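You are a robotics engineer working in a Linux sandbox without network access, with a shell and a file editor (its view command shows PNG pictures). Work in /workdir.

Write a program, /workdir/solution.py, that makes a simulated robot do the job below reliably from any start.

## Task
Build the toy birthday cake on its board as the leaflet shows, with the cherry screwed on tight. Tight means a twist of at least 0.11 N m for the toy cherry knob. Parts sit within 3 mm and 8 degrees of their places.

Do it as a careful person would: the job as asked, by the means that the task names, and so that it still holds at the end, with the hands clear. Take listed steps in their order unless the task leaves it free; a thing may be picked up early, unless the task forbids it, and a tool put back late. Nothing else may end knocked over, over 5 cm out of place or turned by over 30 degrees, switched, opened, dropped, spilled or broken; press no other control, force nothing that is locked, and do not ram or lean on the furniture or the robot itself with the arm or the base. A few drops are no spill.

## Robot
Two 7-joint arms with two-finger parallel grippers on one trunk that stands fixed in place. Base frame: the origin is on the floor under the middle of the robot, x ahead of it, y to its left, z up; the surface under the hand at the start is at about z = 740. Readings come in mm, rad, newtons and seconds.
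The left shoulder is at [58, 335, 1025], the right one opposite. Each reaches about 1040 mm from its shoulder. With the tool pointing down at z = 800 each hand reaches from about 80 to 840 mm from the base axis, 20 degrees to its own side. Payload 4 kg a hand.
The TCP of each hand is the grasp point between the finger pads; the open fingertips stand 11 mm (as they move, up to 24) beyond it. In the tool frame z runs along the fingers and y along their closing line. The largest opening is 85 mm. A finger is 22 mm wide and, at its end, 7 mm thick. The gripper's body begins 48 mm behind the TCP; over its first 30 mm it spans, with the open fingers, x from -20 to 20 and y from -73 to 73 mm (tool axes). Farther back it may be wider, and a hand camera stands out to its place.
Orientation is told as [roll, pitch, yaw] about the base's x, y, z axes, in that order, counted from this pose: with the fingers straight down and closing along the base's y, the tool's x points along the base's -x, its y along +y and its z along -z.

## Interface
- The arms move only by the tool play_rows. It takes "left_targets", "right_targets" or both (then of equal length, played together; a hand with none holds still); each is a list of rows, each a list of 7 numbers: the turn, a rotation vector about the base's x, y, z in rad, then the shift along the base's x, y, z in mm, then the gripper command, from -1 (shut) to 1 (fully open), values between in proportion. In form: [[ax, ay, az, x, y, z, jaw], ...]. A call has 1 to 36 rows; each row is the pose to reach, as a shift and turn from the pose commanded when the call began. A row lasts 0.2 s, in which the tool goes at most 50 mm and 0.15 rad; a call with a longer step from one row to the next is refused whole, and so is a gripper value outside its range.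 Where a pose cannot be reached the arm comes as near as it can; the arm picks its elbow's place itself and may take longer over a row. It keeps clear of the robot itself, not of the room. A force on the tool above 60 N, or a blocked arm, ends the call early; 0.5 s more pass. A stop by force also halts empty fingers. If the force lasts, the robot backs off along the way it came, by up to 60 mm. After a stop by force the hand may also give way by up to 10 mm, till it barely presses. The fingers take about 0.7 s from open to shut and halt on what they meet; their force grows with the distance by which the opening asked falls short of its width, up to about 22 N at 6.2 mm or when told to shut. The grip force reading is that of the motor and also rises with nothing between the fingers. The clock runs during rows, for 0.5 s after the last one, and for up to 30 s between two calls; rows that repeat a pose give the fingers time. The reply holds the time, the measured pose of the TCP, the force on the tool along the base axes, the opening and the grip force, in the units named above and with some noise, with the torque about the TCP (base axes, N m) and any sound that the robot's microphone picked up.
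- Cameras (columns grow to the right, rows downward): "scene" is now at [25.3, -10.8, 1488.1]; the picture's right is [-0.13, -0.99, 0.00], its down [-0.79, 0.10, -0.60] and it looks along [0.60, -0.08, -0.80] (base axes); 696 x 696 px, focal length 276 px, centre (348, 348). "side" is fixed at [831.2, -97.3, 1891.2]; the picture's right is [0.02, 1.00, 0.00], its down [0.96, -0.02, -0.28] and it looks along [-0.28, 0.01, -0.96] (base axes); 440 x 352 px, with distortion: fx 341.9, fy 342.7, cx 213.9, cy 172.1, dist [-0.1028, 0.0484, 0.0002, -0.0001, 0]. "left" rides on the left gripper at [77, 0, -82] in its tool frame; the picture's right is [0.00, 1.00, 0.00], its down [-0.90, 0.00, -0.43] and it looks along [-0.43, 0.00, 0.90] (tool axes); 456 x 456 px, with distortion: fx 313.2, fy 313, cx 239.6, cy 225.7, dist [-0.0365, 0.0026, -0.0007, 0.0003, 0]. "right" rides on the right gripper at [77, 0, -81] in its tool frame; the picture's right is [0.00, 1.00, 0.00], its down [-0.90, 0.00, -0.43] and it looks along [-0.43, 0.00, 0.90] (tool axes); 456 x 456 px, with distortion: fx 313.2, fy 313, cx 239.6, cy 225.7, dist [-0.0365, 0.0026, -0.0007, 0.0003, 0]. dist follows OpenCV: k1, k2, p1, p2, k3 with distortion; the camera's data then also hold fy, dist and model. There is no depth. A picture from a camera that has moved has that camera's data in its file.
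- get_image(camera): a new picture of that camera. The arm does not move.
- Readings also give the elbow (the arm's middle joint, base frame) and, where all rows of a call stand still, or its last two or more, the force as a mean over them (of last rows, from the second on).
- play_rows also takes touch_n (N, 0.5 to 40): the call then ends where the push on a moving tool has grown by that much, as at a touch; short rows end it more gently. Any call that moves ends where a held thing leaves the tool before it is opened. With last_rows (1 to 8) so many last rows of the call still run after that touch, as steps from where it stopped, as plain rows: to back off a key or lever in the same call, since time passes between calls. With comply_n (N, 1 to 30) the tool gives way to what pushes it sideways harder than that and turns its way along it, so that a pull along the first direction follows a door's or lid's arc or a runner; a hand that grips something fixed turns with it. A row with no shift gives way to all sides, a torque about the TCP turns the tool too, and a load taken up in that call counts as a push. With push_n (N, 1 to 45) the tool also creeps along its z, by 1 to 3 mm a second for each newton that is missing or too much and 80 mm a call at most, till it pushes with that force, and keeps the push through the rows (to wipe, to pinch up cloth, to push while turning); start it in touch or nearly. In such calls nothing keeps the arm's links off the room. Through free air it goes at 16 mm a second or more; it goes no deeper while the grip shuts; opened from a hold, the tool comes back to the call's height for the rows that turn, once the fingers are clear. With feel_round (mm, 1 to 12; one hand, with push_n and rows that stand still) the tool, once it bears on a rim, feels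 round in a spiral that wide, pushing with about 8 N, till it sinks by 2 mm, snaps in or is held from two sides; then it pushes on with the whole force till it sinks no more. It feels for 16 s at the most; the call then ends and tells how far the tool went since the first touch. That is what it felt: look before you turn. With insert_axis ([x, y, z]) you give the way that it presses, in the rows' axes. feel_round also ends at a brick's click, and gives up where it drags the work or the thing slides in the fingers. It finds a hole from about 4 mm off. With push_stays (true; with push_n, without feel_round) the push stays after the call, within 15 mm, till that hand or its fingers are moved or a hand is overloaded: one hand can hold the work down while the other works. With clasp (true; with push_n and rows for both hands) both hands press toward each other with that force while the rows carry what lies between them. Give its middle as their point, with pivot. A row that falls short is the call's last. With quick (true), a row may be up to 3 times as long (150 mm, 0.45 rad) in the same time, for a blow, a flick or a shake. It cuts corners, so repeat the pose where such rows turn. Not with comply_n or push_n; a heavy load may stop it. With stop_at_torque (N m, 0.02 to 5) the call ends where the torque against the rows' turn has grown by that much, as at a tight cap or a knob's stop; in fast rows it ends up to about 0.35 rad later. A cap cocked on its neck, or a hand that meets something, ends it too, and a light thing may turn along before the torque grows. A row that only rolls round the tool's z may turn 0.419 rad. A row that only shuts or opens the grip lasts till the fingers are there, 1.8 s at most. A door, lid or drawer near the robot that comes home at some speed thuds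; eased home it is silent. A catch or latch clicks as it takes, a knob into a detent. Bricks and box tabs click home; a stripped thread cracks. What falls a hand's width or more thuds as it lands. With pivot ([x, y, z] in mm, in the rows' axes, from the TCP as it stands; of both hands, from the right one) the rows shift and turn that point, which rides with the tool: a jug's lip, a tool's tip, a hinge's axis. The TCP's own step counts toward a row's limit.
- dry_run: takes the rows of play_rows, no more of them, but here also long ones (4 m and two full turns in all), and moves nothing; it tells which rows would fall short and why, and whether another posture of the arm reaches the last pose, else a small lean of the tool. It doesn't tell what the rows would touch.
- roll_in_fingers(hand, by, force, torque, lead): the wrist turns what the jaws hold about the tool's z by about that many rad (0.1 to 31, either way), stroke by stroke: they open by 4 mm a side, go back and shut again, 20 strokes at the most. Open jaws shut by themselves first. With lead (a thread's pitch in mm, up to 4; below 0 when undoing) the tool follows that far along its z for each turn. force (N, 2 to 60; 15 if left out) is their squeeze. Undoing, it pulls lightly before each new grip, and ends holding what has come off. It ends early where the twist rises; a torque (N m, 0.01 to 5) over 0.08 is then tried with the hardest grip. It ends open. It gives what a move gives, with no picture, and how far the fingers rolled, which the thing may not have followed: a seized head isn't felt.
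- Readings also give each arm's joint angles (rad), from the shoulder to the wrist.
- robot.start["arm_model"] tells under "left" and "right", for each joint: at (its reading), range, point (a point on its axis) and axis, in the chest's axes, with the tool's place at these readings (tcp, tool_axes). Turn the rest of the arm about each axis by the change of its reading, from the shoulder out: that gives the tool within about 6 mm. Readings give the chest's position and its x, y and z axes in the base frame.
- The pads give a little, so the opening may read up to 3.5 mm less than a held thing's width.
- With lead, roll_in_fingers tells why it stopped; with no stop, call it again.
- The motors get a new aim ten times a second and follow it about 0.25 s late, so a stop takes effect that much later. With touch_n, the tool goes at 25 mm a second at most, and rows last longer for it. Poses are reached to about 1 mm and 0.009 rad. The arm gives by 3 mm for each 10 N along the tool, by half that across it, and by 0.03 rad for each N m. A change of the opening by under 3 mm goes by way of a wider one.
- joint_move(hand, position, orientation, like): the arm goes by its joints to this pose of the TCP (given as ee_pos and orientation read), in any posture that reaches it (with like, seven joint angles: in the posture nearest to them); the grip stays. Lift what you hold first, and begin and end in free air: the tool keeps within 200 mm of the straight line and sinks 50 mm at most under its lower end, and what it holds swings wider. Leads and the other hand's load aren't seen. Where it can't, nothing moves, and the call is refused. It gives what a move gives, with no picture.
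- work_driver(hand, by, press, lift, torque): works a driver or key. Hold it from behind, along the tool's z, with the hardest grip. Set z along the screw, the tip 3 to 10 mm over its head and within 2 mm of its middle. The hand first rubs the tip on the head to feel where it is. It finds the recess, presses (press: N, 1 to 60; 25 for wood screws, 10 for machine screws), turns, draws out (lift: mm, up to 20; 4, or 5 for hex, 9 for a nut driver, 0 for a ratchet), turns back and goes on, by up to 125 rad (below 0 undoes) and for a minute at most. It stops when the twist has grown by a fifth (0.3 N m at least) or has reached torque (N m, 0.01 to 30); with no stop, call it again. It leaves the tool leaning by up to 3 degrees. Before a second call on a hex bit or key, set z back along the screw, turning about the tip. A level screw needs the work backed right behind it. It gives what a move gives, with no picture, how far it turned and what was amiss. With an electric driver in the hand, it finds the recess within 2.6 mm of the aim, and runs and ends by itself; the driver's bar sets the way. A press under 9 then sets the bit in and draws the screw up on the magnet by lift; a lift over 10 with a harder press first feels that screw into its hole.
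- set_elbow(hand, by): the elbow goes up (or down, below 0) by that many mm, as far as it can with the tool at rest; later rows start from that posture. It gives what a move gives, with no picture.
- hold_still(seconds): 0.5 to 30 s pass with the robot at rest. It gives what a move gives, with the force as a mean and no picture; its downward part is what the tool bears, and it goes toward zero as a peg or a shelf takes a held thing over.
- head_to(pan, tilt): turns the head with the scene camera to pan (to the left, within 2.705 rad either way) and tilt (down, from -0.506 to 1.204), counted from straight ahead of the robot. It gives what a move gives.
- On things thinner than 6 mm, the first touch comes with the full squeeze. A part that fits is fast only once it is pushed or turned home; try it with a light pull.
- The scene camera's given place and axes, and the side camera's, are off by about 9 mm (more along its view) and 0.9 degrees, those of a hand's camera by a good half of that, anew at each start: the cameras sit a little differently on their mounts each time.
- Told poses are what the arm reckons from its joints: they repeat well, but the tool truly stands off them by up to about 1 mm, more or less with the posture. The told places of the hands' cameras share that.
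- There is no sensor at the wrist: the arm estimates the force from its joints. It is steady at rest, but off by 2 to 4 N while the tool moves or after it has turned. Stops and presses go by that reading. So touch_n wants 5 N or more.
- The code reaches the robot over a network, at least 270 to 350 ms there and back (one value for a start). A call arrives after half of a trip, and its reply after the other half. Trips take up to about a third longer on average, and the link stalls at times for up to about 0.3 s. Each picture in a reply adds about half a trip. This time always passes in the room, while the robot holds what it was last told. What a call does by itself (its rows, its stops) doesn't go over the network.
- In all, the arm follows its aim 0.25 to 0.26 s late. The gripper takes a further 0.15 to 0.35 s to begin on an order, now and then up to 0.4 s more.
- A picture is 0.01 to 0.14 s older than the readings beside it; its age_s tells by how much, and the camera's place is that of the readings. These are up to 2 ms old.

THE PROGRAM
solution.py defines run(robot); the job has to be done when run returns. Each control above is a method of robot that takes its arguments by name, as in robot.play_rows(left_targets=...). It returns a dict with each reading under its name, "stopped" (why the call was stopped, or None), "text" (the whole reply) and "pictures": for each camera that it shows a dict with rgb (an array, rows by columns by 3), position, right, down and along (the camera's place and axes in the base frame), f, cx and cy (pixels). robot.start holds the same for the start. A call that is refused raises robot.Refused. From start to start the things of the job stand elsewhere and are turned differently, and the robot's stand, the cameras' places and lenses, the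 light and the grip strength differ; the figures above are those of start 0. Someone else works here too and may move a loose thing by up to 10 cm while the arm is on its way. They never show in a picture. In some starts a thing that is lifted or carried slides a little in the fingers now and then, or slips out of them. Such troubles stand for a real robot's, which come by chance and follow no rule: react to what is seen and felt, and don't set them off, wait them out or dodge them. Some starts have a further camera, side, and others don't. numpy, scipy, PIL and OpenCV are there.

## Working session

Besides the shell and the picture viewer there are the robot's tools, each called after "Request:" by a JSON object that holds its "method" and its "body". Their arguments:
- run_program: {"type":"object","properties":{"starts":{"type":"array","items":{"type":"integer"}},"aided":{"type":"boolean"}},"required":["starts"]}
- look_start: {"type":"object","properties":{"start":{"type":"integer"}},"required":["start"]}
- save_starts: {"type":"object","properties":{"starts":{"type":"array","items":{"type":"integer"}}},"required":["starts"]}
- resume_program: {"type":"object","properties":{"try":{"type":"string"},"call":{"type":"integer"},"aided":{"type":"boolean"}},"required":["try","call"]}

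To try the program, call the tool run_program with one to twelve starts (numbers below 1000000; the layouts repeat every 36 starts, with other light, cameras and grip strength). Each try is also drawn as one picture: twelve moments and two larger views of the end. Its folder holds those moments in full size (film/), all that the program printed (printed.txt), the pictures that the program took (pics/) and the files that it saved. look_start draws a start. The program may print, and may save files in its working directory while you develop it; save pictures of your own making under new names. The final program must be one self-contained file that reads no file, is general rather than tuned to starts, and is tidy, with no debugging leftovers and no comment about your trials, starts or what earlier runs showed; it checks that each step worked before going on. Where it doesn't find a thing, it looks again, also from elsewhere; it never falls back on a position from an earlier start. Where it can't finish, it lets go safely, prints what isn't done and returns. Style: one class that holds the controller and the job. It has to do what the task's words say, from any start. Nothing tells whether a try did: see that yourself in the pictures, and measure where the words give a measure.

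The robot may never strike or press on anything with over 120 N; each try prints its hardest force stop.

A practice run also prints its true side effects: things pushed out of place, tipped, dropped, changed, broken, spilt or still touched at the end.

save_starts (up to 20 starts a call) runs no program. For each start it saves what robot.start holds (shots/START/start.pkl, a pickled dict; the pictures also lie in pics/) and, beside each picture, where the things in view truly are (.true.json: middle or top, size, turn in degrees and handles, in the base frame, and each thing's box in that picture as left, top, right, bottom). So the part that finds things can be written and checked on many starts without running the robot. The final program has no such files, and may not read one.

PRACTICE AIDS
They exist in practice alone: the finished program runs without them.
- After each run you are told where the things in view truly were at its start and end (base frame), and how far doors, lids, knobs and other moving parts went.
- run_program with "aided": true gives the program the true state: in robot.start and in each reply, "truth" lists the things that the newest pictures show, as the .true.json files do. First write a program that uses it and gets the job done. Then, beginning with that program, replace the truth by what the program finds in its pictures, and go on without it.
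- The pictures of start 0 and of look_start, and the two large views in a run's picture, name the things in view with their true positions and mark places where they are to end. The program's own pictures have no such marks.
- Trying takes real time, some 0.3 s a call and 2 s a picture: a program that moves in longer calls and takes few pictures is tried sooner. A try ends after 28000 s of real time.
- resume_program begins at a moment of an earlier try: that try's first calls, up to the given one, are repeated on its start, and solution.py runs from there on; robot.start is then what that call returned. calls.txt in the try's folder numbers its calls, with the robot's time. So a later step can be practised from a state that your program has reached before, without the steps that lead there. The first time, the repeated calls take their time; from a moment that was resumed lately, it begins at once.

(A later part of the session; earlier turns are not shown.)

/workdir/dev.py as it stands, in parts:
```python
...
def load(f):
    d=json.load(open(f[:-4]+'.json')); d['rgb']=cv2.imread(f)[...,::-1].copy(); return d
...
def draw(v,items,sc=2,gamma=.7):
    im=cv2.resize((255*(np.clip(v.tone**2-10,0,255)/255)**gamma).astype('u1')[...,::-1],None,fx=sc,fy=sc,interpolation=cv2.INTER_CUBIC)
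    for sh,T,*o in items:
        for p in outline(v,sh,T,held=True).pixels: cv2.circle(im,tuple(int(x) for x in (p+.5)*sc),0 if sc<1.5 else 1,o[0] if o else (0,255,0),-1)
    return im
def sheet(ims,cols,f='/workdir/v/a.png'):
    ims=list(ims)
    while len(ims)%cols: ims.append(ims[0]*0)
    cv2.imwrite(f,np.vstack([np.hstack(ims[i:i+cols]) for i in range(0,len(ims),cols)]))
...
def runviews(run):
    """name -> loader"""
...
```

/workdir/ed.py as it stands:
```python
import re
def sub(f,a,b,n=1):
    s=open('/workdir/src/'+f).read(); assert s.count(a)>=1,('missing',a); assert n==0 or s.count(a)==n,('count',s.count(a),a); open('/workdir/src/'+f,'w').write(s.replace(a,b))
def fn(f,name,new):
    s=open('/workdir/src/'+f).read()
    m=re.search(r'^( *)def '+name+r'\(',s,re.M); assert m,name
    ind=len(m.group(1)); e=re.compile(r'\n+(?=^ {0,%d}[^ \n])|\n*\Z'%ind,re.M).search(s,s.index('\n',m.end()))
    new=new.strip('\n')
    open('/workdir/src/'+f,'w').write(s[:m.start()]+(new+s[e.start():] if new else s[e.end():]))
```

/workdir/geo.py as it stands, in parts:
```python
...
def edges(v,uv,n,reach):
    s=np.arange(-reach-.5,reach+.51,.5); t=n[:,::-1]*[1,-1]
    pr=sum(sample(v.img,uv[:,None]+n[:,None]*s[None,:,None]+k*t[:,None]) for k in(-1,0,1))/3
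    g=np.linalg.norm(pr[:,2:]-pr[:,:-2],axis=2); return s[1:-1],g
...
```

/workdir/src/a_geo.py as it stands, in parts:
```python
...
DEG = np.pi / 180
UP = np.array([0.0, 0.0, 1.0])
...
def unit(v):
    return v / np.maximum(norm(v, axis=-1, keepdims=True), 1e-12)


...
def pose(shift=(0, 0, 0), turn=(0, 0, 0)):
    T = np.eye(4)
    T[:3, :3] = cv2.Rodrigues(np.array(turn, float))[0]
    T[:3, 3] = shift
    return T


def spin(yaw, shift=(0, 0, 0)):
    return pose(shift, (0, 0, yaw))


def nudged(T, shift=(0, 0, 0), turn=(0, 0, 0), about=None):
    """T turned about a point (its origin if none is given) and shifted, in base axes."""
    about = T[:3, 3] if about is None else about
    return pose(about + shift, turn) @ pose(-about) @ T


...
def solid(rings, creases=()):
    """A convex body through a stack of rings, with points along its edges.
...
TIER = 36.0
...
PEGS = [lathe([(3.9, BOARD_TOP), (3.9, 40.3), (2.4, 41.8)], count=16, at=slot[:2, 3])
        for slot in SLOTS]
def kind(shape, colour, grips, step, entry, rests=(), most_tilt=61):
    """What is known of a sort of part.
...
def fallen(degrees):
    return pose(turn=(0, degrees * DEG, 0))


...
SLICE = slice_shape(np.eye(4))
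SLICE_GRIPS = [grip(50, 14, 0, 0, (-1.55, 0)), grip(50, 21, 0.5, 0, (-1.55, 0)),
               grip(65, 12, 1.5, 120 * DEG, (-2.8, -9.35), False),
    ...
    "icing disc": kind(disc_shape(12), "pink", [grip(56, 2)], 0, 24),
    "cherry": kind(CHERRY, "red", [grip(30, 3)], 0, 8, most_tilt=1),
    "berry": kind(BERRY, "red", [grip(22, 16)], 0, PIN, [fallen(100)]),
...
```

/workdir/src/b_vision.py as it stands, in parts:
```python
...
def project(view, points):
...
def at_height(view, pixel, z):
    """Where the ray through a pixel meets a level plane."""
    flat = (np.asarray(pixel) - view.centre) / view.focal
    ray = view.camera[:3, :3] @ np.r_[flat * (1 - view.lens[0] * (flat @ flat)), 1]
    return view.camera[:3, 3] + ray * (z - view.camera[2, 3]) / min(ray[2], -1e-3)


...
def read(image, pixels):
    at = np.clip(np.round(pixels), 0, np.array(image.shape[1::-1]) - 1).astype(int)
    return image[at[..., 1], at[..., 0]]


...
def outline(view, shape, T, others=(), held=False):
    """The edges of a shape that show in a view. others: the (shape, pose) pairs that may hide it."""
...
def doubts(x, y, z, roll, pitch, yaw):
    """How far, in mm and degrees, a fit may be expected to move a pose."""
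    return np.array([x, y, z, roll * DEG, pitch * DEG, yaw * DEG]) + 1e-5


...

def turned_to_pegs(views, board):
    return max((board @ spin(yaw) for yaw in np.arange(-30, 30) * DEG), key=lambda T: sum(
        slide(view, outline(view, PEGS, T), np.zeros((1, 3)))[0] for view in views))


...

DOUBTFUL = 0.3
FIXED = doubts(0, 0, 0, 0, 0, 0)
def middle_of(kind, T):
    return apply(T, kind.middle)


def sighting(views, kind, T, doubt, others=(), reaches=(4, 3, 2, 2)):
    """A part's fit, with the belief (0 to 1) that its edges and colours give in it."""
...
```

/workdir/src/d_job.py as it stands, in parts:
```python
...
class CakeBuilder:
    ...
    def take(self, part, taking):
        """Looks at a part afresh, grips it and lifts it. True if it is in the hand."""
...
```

```bash
cd /workdir && awk '/===== berry 1070/{f=1} f' runs/013_start1/log.txt | grep -v 'pic\|state' | head -48 | cut -c1-150; grep -h 'left the tool' runs/0*/log.txt | cut -c1-200
```

```text
===== berry 1070.3
      . 1076.7 l 20 [ 330.  450. 1050.] e [ 0.1 -0.4  0. ] F [-0.2 -0.7 -1.6] Tz -0.08 gap 85.1 f 0.1
      . 1077.9 l 2 [ 330.  450. 1050.] e [ 0.1 -0.5  0. ] F [-0.3  0.  -1.3] Tz -0.08 gap 85.1 f 0.0
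      . 1084.6 r 29 [720.1 234.5 889.5] e [ 0.7 -0.7  0.2] F [ 2.2 -1.3 -1.2] Tz -0.15 gap 84.8 f 0.1
      . 1086.7 r 6 [720.1 234.5 830.4] e [-0.  0.  0.] F [ 1.8 -1.7  0.1] Tz -0.08 gap 84.8 f 0.1
  confirm p69 sup 0.82 bel 0.82 seen 1.00 [0.5 0.6 0. ]
      . 1089.5 r 2 [720.7 235.1 830.4] e [0.6 0.7 0.5] F [ 0.8 -1.9  0.7] Tz -0.18 gap 36.3 f 0.1
      . 1092.5 r 11 [720.7 235.1 780.4] e [-0.3  0.1 -0.5] F [1.5 0.1 0.4] Tz 0.18 gap 36.3 f 0.1 8
      . 1094.1 r 2 [720.6 235.1 780.2] e [-0.2  0.2  0.1] F [0.8 0.4 0.4] Tz 0.14 gap 21.4 f 35.4
      . 1096.3 r 7 [720.7 235.1 830.4] e [ 0.  -0.2  0.3] F [ 0.5 -0.4 -1. ] Tz 0.13 gap 21.4 f 35.1
  setting 1.0
      . 1101.0 r 18 [670.4 -60.2 979.5] e [-0.4  0.5 -0.3] F [1.2 0.2 0.1] Tz 0.02 gap 21.4 f 35.7
      . 1103.4 r 7 [670.4 -60.2 864. ] e [-0.2  0.1  0.2] F [1.2 0.5 0.4] Tz 0.24 gap 21.4 f 36.0
  hold p70 0.55 [ 0.1 -0.1  0. ] 0.0 0.82 [ 1.  -0.   2.5] 4.7 SLIPPED
  board p70 sup 0.56 seen 0.60 [ 0.3  0.4 -0.4] sup 0.56 seen 0.60 [ 0.3  0.4 -0.4]
  host sup 0.06 seen 0.23 [ 1.  -0.3  0.3]
      . 1106.0 r 4 [670.7 -58.3 847.7] e [ 0.3 -0.8 -0.2] F [ 1.   0.1 -0.7] Tz 0.28 gap 21.4 f 35.7
      . 1107.7 r 6 [670.7 -58.3 830.7] e [-0.6  0.8 12.6] F [-0.5  1.5 -0.6] Tz -0.22 gap 21.4 f 34.9 7 >> stopped in row 4 (right hand): the force on
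      . 1110.9 r 5 [670.7 -58.3 830.7] e [-0.6  0.5 13.5] F [0.3 2.2 1.4] Tz -0.01 gap 21.4 f 35.2 12 >> stopped in row 5 (right hand): the force on t
  left 14.5 SNAG [0. 0.]
      . 1113.5 r 2 [670.5 -59.6 848.2] e [ 0.9 -1.3 -0.5] F [0.3 0.5 0.6] Tz 0.02 gap 21.4 f 34.7
      . 1115.1 r 6 [670.5 -59.6 830.7] e [ 1.  -1.1 15.7] F [0.4 1.1 1.1] Tz 0.11 gap 21.4 f 35.4 7 >> stopped in row 4 (right hand): the force on the
      . 1118.4 r 6 [670.5 -59.6 830.7] e [ 1.1 -0.6 15.3] F [-1.6 -1.7  1.7] Tz -0.1 gap 21.4 f 35.2 12 >> stopped in row 6 (right hand): the force on
  left 16.3 SNAG [1.3 0. ]
      . 1121.2 r 2 [670.9 -57.  850. ] e [-0.5 -0.1 -0.2] F [-1.  -0.5 -0.8] Tz -0.15 gap 21.4 f 35.7
      . 1123.5 r 7 [670.9 -57.  830.7] e [-0.2  1.3  6.7] F [1.1 2.7 0. ] Tz -0.08 gap 21.4 f 35.1 7 >> stopped in row 7 (right hand): the force on th
      . 1126.3 r 3 [670.9 -57.  830.7] e [-0.4  1.5  6.4] F [-2.4  3.4  7.9] Tz -0.05 gap 21.4 f 35.3 12
  left 7.4 SNAG [-1.3  0. ]
      . 1127.7 r 3 [671.  -55.7 841.1] e [-0.4 -0.8 -1. ] F [-0.5  1.6  0.2] Tz 0.06 gap 21.4 f 35.1
      . 1129.3 r 4 [671.  -55.7 830.7] e [-0.5 -1.2  3.9] F [-1.5  1.4  4.7] Tz -0.06 gap 21.4 f 34.9 7
  left 4.9 SNAG [-2.6  0. ]
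      . 1130.5 r 2 [671.2 -54.4 838.6] e [-0.1 -1.9  1. ] F [-0.9  1.1 -0.5] Tz -0.08 gap 21.4 f 35.5
      . 1132.1 r 3 [671.2 -54.4 830.7] e [-0.2 -1.8  4.6] F [-1.2 -1.1 -1. ] Tz 0.06 gap 21.4 f 34.9 7 >> stopped in row 3 (right hand): the force on 
      . 1134.7 r 2 [671.2 -54.4 830.7] e [-0.1 -1.2  3.3] F [-1.2 -5.   4.8] Tz 0.13 gap 21.4 f 35.9 12
  left 4.3 SNAG [-3.9  0. ]
      . 1135.9 r 2 [671.4 -53.2 838. ] e [-0.2 -1.3 -0.9] F [-1.7 -3.4 -0.9] Tz 0.0 gap 21.4 f 35.1
      . 1137.4 r 3 [671.4 -53.2 830.7] e [-0.3 -1.3  6.2] F [-0.9 -3.1  1.1] Tz 0.04 gap 21.4 f 35.2 7 >> stopped in row 3 (right hand): the force on 
      . 1140.1 r 3 [671.4 -53.2 830.7] e [-0.3 -1.6  3.9] F [-3.5 -7.4  5. ] Tz 0.12 gap 21.4 f 35.6 12
  left 4.9 SNAG [-5.2  0. ]
      . 1141.4 r 2 [672.5 -54.6 838.6] e [-1.1  0.3 -1.5] F [-3.7 -2.6 -1.4] Tz 0.03 gap 21.4 f 35.4
      . 1143.0 r 3 [672.5 -54.6 830.7] e [-1.   0.2  5.9] F [-2.9 -4.2  1. ] Tz 0.12 gap 21.4 f 35.0 7 >> stopped in row 3 (right hand): the force on 
      . 1145.6 r 2 [672.5 -54.6 830.7] e [-0.8  0.2  3.9] F [-8.8 -5.6  7.9] Tz -0.04 gap 21.4 f 35.3 12
  left 4.9 SNAG [-3.9  1.3]
      . 1146.9 r 2 [669.9 -54.3 838.6] e [ 1.3  0.5 -0.7] F [-2.2 -1.8 -0.2] Tz -0.28 gap 21.4 f 35.3
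      . 1148.3 r 3 [669.9 -54.3 830.7] e [ 1.1 -0.1  3.6] F [-1.1 -4.5  3.5] Tz 0.19 gap 21.4 f 35.5 7
  left 4.6 SNAG [-3.9 -1.3]
      . 1150.0 r 4 [671.6 -51.7 847.7] e [1.1 2.5 1.5] F [1.1 0.1 0. ] Tz 0.14 gap 21.4 f 35.3
      . 1151.7 r 7 [671.6 -51.7 830.7] e [ 0.8  1.1 15.2] F [-0.3  0.9  2.2] Tz 0.0 gap 21.4 f 35.1 7 >> stopped in row 4 (right hand): the force on t
      . 677.9 r 13 [ 618.2 -102.   948.4] e [ 36.6 -89.9 -31.4] F [-0.2  2.8 -1.2] Tz -0.1 gap 46.4 f 0.0 >> heard: thud >> stopped in row 11 (right hand): the held thing left the tool; the commanded 
      . 1295.1 r 2 [463.   86.5 779.2] e [2.7 1.3 7.2] F [-0.3 -0.1  1.1] Tz 0.08 gap 11.9 f 0.0 >> stopped in row 2 (right hand): the held thing left the tool; the commanded pose is now the measured 
      . 358.6 r 23 [ 575.6 -127.1  880.3] e [-90.9 206.3   0.3] F [ 0.2 -1.3 -0.6] Tz -0.19 gap 40.0 f 0.1 >> heard: thud >> stopped in row 12 (right hand): the held thing left the tool; the commanded
      . 1029.4 l 7 [574.8  75.6 890.8] e [ -0.9   0.5 -33.2] F [-0.1  0.6  2.2] Tz -0.04 gap 10.7 f 0.0 >> stopped in row 6 (left hand): the held thing left the tool; the commanded pose is now the mea
      . 1254.2 l 2 [372.6 -22.4 794.5] e [ 1.1 -1.5  4.5] F [0.2 0.8 3. ] Tz 0.0 gap 37.2 f 0.2 >> stopped in row 2 (left hand): the held thing left the tool; the commanded pose is now the measured o
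```

```bash
cd /workdir && grep -v '^      [.s]' runs/013_start5/log.txt | tail -22 | cut -c1-150; cat > t.py <<'E'
from dev import *
get,st=runviews('013_start5')
import re
n=len(re.findall(r'pic p',open('runs/013_start5/log.txt').read()))
sheet([draw(get(k),[],1.3) for k in (n,n-1,47,48,49,34)],3)
E
OMP_NUM_THREADS=1 python3 t.py
```

```text
  setting 42.5
      pic p52 left 50.4
  hold p52 0.53 [-0.3  0.1 -0.1] 0.3 0.72 [1.5 0.  5.6] 4.8 SLIPPED
  board p52 sup 0.52 seen 0.47 [ 0.1 -0.2 -0.3] sup 0.52 seen 0.47 [ 0.1 -0.2 -0.3]
  left 34.2 SNAG [0. 0.]
  left 22.6 SNAG [1.3 0. ]
  left 24.8 SNAG [2.6 0. ]
  left 22.9 SNAG [1.3 1.3]
  left 26.4 SNAG [ 1.3 -1.3]
  left 25.0 SNAG [4.1 0. ]
  left 27.1 SNAG [-1.5  0. ]
  left 25.4 SNAG [5.7 0. ]
  left 21.6 SNAG [-3.1  0. ]
  left 21.8 SNAG [-4.4  0. ]
  left 21.0 SNAG [-3.1  1.3]
  setting 40.9
      pic p53 left 50.1
  hold p53 0.32 [-0.5 -0.1  0. ] -0.0 0.54 [-0.2  0.  -2. ] 30.1 SLIPPED
  board p53 sup 0.50 seen 0.46 [ 0.2 -0.3 -0.2] sup 0.50 seen 0.46 [ 0.2 -0.3 -0.2]
  setting inf
      pic p54 left 50.1
  hold p54 0.60 [-0.1  0.1 -0. ] 0.1 0.98 [ 5.7  0.3 -1.5] 10.6 SLIPPED
```

View /workdir/v/a.png

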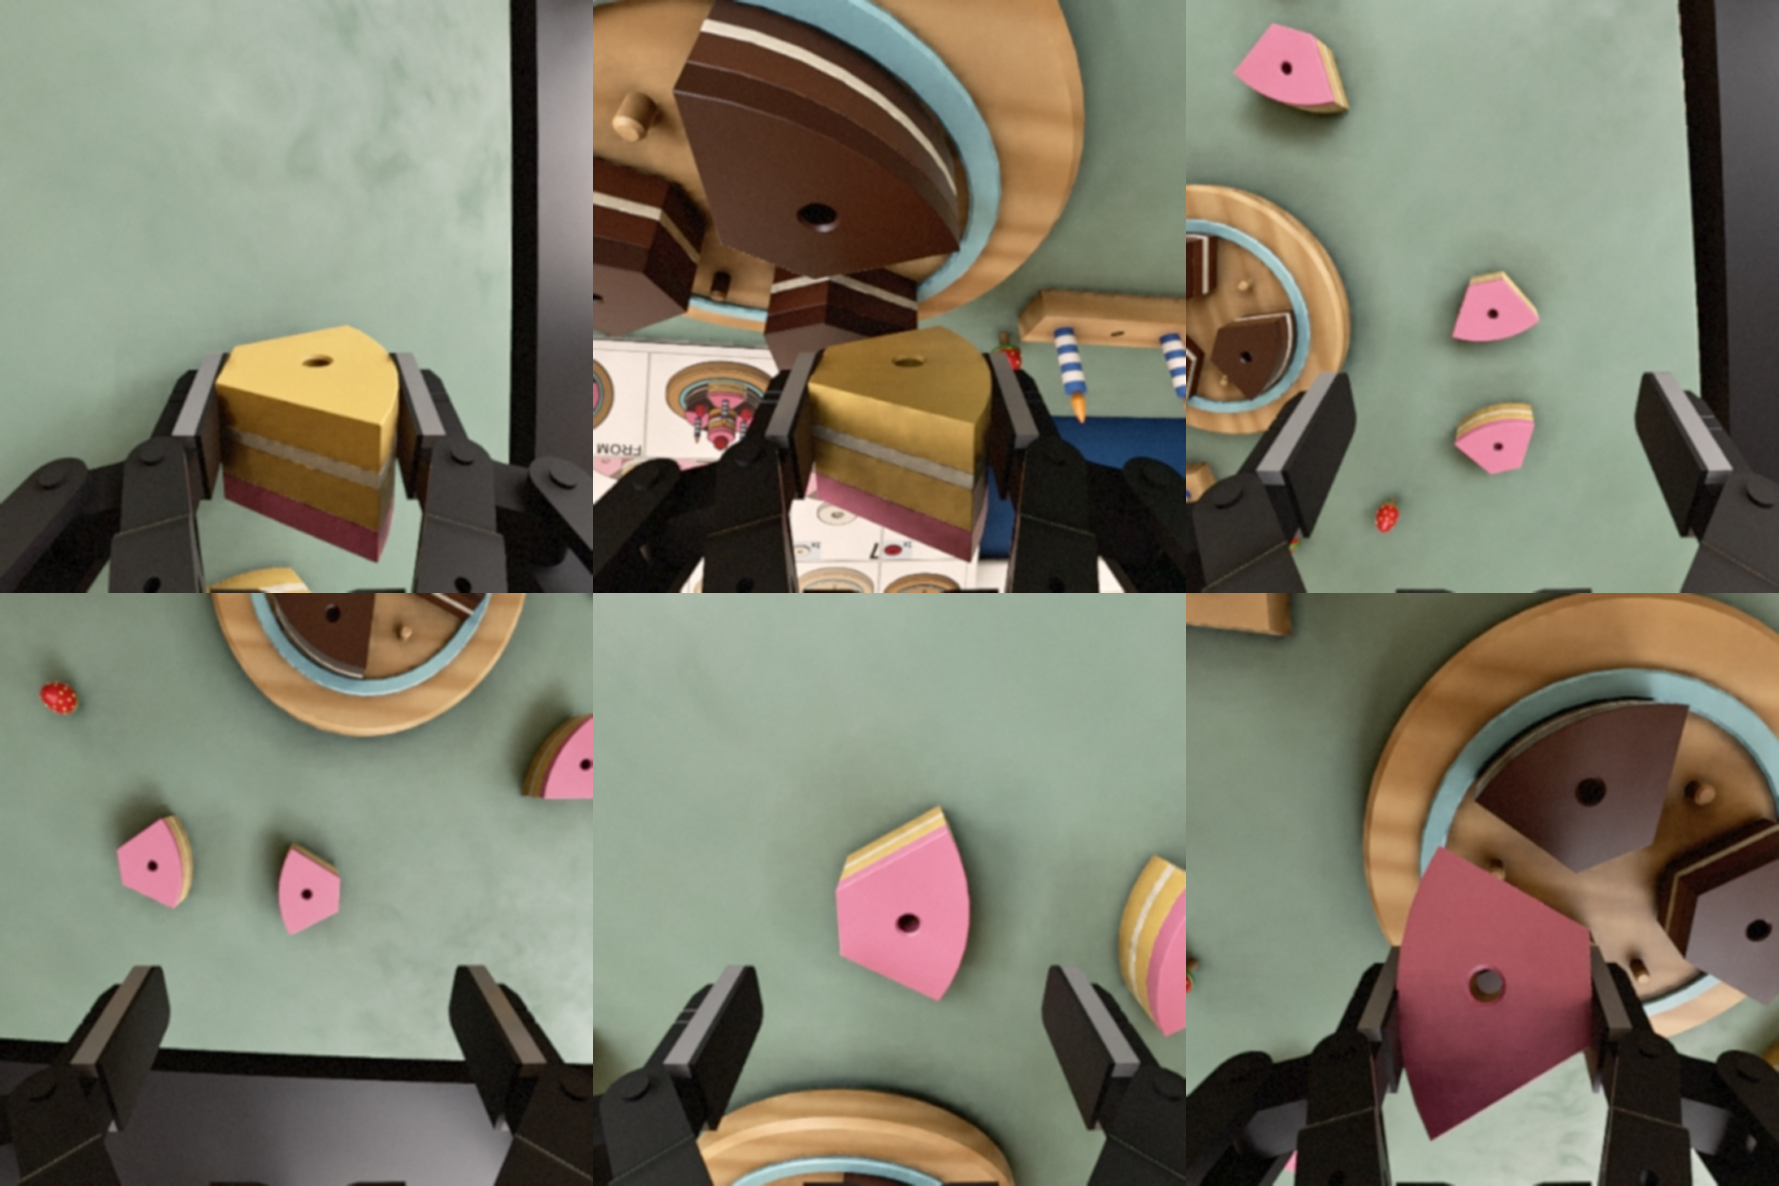

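```bash
cd /workdir && mkdir -p old && cp -r src old/src_013 && cat > t.py <<'E'
from ed import *
V,J,P,G='b_vision.py','d_job.py','c_plan.py','a_geo.py'
fn(V,'turned_to_pegs','''
def turned_to(views, board, marks):
    """The board's pose, turned so that the marks on it lie on edges."""
    return max((board @ spin(yaw) for yaw in np.arange(-30, 30) * DEG), key=lambda T: sum(
        slide(view, outline(view, marks, T), np.zeros((1, 3)))[0] for view in views))
''')
sub(V,'turned_to_pegs(views, board)','turned_to(views, board, PEGS)')
fn(V,'slide','''
def thinned(line, most):
    """Some points of an outline, with the directions of their edges and their shares of its length."""
    some = slice(None, None, 1 + len(line.points) // most)
    normals, lengths = line.normals[some], line.lengths[some]
    ways = np.round(np.arctan2(normals[:, 1], normals[:, 0]) * 8 / np.pi).astype(int) % 8
    return line.points[some], ways, lengths / max(lengths.sum(), 1)


def slide(view, line, shifts):
    """For each shift, how well it lays an outline on the picture's edges."""
    points, ways, shares = thinned(line, 130)
    at = np.clip(project(view, points + shifts[:, None]) + 0.5, 0, view.size - 1).astype(int)
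    return view.edges[ways, at[..., 1], at[..., 0]] @ shares
''')
open('src/'+V,'a').write('''

def unexplained(view, things):
    """A copy of a view in which the edges of the things known are faded."""
    drawn = np.zeros(view.edges.shape, bool)
    for shape, T in things:
        points, ways, _ = thinned(outline(view, shape, T, things), 5000)
        columns, rows = np.round(project(view, points)).astype(int).T
        drawn[ways, rows, columns] = True
    drawn = ndimage.maximum_filter(drawn, (3, 7, 7), mode="wrap")
    return Record(**{**vars(view), "edges": view.edges * np.where(drawn, np.float32(0.25), 1)})


def attitudes(kind):
    """Turns spread over the ways in which a part may have come to lie."""
    for lean in range(0, 121, 12):
        for way in np.linspace(0, 2 * np.pi, int(30 * np.sin(lean * DEG)) + 1, endpoint=False):
            for yaw in np.arange(0, kind.step or DEG, 12 * DEG):
                yield spin(way) @ fallen(lean) @ spin(yaw)


def tumbled_poses(view, kind, spot):
    """The poses, level with a spot, in which a part best suits a view's edges and colours."""
    colour = np.minimum(ndimage.uniform_filter(view.colours[kind.colour] * 1.0, 11) * 4, 1)
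    pixels = np.argwhere(colour[::2, ::2] > 0.2)[:, ::-1] * 2
    eye, stride, matches = view.camera[:3, 3], np.array([1, view.size[0]]), []
    places, weights = pixels @ stride, np.sqrt(read(colour, pixels))
    for turned in attitudes(kind) if len(pixels) else ():
        T = nudged(turned, spot - middle_of(kind, turned))
        points, ways, shares = thinned(outline(view, kind.shape, T, held=True), 70)
        offsets = project(view, points) - project(view, spot)
        for zoom in (0.92, 1, 1.09):
            at = np.round(zoom * offsets).astype(int) @ stride + ways * colour.size
            fits = view.edges.take(places[:, None] + at, mode="clip") @ shares * weights
            matches.append((fits.max(), T, pixels[fits.argmax()]))
    taken = np.zeros((0, 2))
    for _, T, pixel in sorted(matches, key=first, reverse=True):
        if len(taken) < 100 and (norm(taken - pixel, axis=1) < 10).sum() < 20:
            taken, target = np.r_[taken, [pixel]], at_height(view, pixel, spot[2])
            yield nudged(T, target - spot, np.cross(unit(spot - eye), unit(target - eye)), spot)


def find_tumbled(views, kind, spot, others):
    """The best sighting, or None, of a part that may lie at any height and in any attitude."""
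    fresh, sightings = [unexplained(view, others) for view in views], []
    for view in fresh:
        guesses = []
        for T in tumbled_poses(view, kind, spot):
            shifts = np.arange(-50, 110, 2)[:, None] * unit(view.camera[:3, 3] - middle_of(kind, T))
            fits = sum(slide(other, outline(other, kind.shape, T), shifts) for other in fresh)
            guesses.append((fits.max(), nudged(T, shifts[fits.argmax()])))
        for _, T in sorted(guesses, key=first)[-10:]:
            found = sighting(views, kind, T, doubts(3, 3, 3, 6, 6, 6), others, (5, 4, 3, 3, 2, 2))
            if found.seen > 0.5 and all(norm(middle_of(kind, A) - middle_of(kind, found.pose)) > 7
                                        for shape, A in others if shape is kind.shape):
                sightings.append(found)
        if any(found.likeness > SURE for found in sightings):
            break
    return max(sightings, key=lambda found: found.likeness, default=None)


def right_way_round(views, T):
    """A slice's pose, or else that pose turned over, as the cream stripe in its sides tells."""
    def stripe(T):
        tones = [0.0]
        for view in views:
            line = outline(view, [SLICE_STRIPE], T, [(SLICE, T)])
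            tones.extend(read(view.tone[..., 2], line.pixels))
        return np.mean(tones)

    turned = T @ pose(TIER * UP, (np.pi, 0, 0))
    return turned if stripe(turned) > stripe(T) + 0.5 * (T[2, 2] - turned[2, 2]) / 2 else T
''')
sub(V,'DOUBTFUL = 0.3','DOUBTFUL, SURE = 0.3, 0.5')
sub(G,'''SLICE_GRIPS =''','''SLICE_STRIPE = solid([SLICE[0].corners[:15] + 14.5 * UP], [0])
SLICE_GRIPS =''')
sub(G,'''0, 8, most_tilt=1)''','''0, 8, [fallen(110)], most_tilt=1)''')
E
python3 t.py; cat > t.py <<'E'
from dev import *
get,st=runviews('013_start5')
fits=pickle.load(open('runs/013_start5/fits.pkl','rb'))
for n,tag,name,guess,T,si in fits:
    if tag=='confirm' or n in (54,):
        v=get(n); out=[]
        for z in np.arange(2,36,1.5):
            sh=[solid([SLICE[0].corners[:15]+z*UP],[0])]
            line=outline(v,sh,T,[(SLICE,T)])
            out.append(read(v.tone[...,2],line.pixels).mean() if len(line.pixels) else 0)
        print(n,name,len(line.pixels),np.round(out,1))
print(np.arange(2,36,1.5))
E
OMP_NUM_THREADS=1 python3 t.py
```

```text
17 chocolate slice 44 [5.3 5.3 5.4 5.3 5.5 6.2 7.4 8.4 8.3 7.2 6.1 5.4 5.4 5.4 5.4 5.2 5.1 5.2 5.2 5.1 5.1 5.1 5.7]
25 chocolate slice 58 [ 9.4  9.7 10.  10.3 10.4 10.4 10.1  9.9  9.5  9.   8.6  8.2  7.8  7.5  7.4  7.3  7.3  7.3  7.2  7.1  6.9  6.6  6. ]
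28 chocolate slice 41 [ 5.3  4.9  5.1  5.2  5.3  6.4  8.9 10.7 11.5 10.5  8.   6.1  5.6  5.6  5.7  5.8  6.   5.6  5.2  5.1  5.1  5.3  6. ]
32 pink slice 55 [ 6.8  6.7  6.6  6.7  7.   7.5  8.3  9.1  9.4  9.2  8.6  8.   7.7  7.7  7.8  8.1  8.4  8.6  8.6  8.9  9.   9.2 10.7]
36 pink slice 41 [ 8.9  9.1  9.1  9.1  9.2  9.4  9.9 10.8 11.5 11.8 11.6 11.1 10.4 10.2 10.1 10.2 10.6 11.  11.3 11.6 11.6 11.8 11.3]
41 pink slice 55 [ 8.7  8.7  8.7  8.6  8.8  9.3  9.9 10.7 11.4 11.5 11.2 10.5 10.   9.7  9.7  9.9 10.3 10.6 10.9 11.1 11.4 11.5 11.3]
46 pink slice 44 [ 9.   9.3  9.4  9.5  9.8 10.  10.7 11.  11.1 11.1 10.8 10.5 10.3 10.6 10.8 11.  11.2 11.3 11.6 11.6 11.9 11.5 10.1]
49 pink slice 41 [ 8.8  8.9  9.   9.   9.2  9.5 10.2 11.  11.7 11.8 11.3 10.8 10.2 10.  10.  10.3 10.8 11.1 11.3 11.7 11.6 11.9 11.7]
54 pink slice 0 [0 0 0 0 0 0 0 0 0 0 0 0 0 0 0 0 0 0 0 0 0 0 0]
[ 2.   3.5  5.   6.5  8.   9.5 11.  12.5 14.  15.5 17.  18.5 20.  21.5 23.  24.5 26.  27.5 29.  30.5 32.  33.5 35. ]
```

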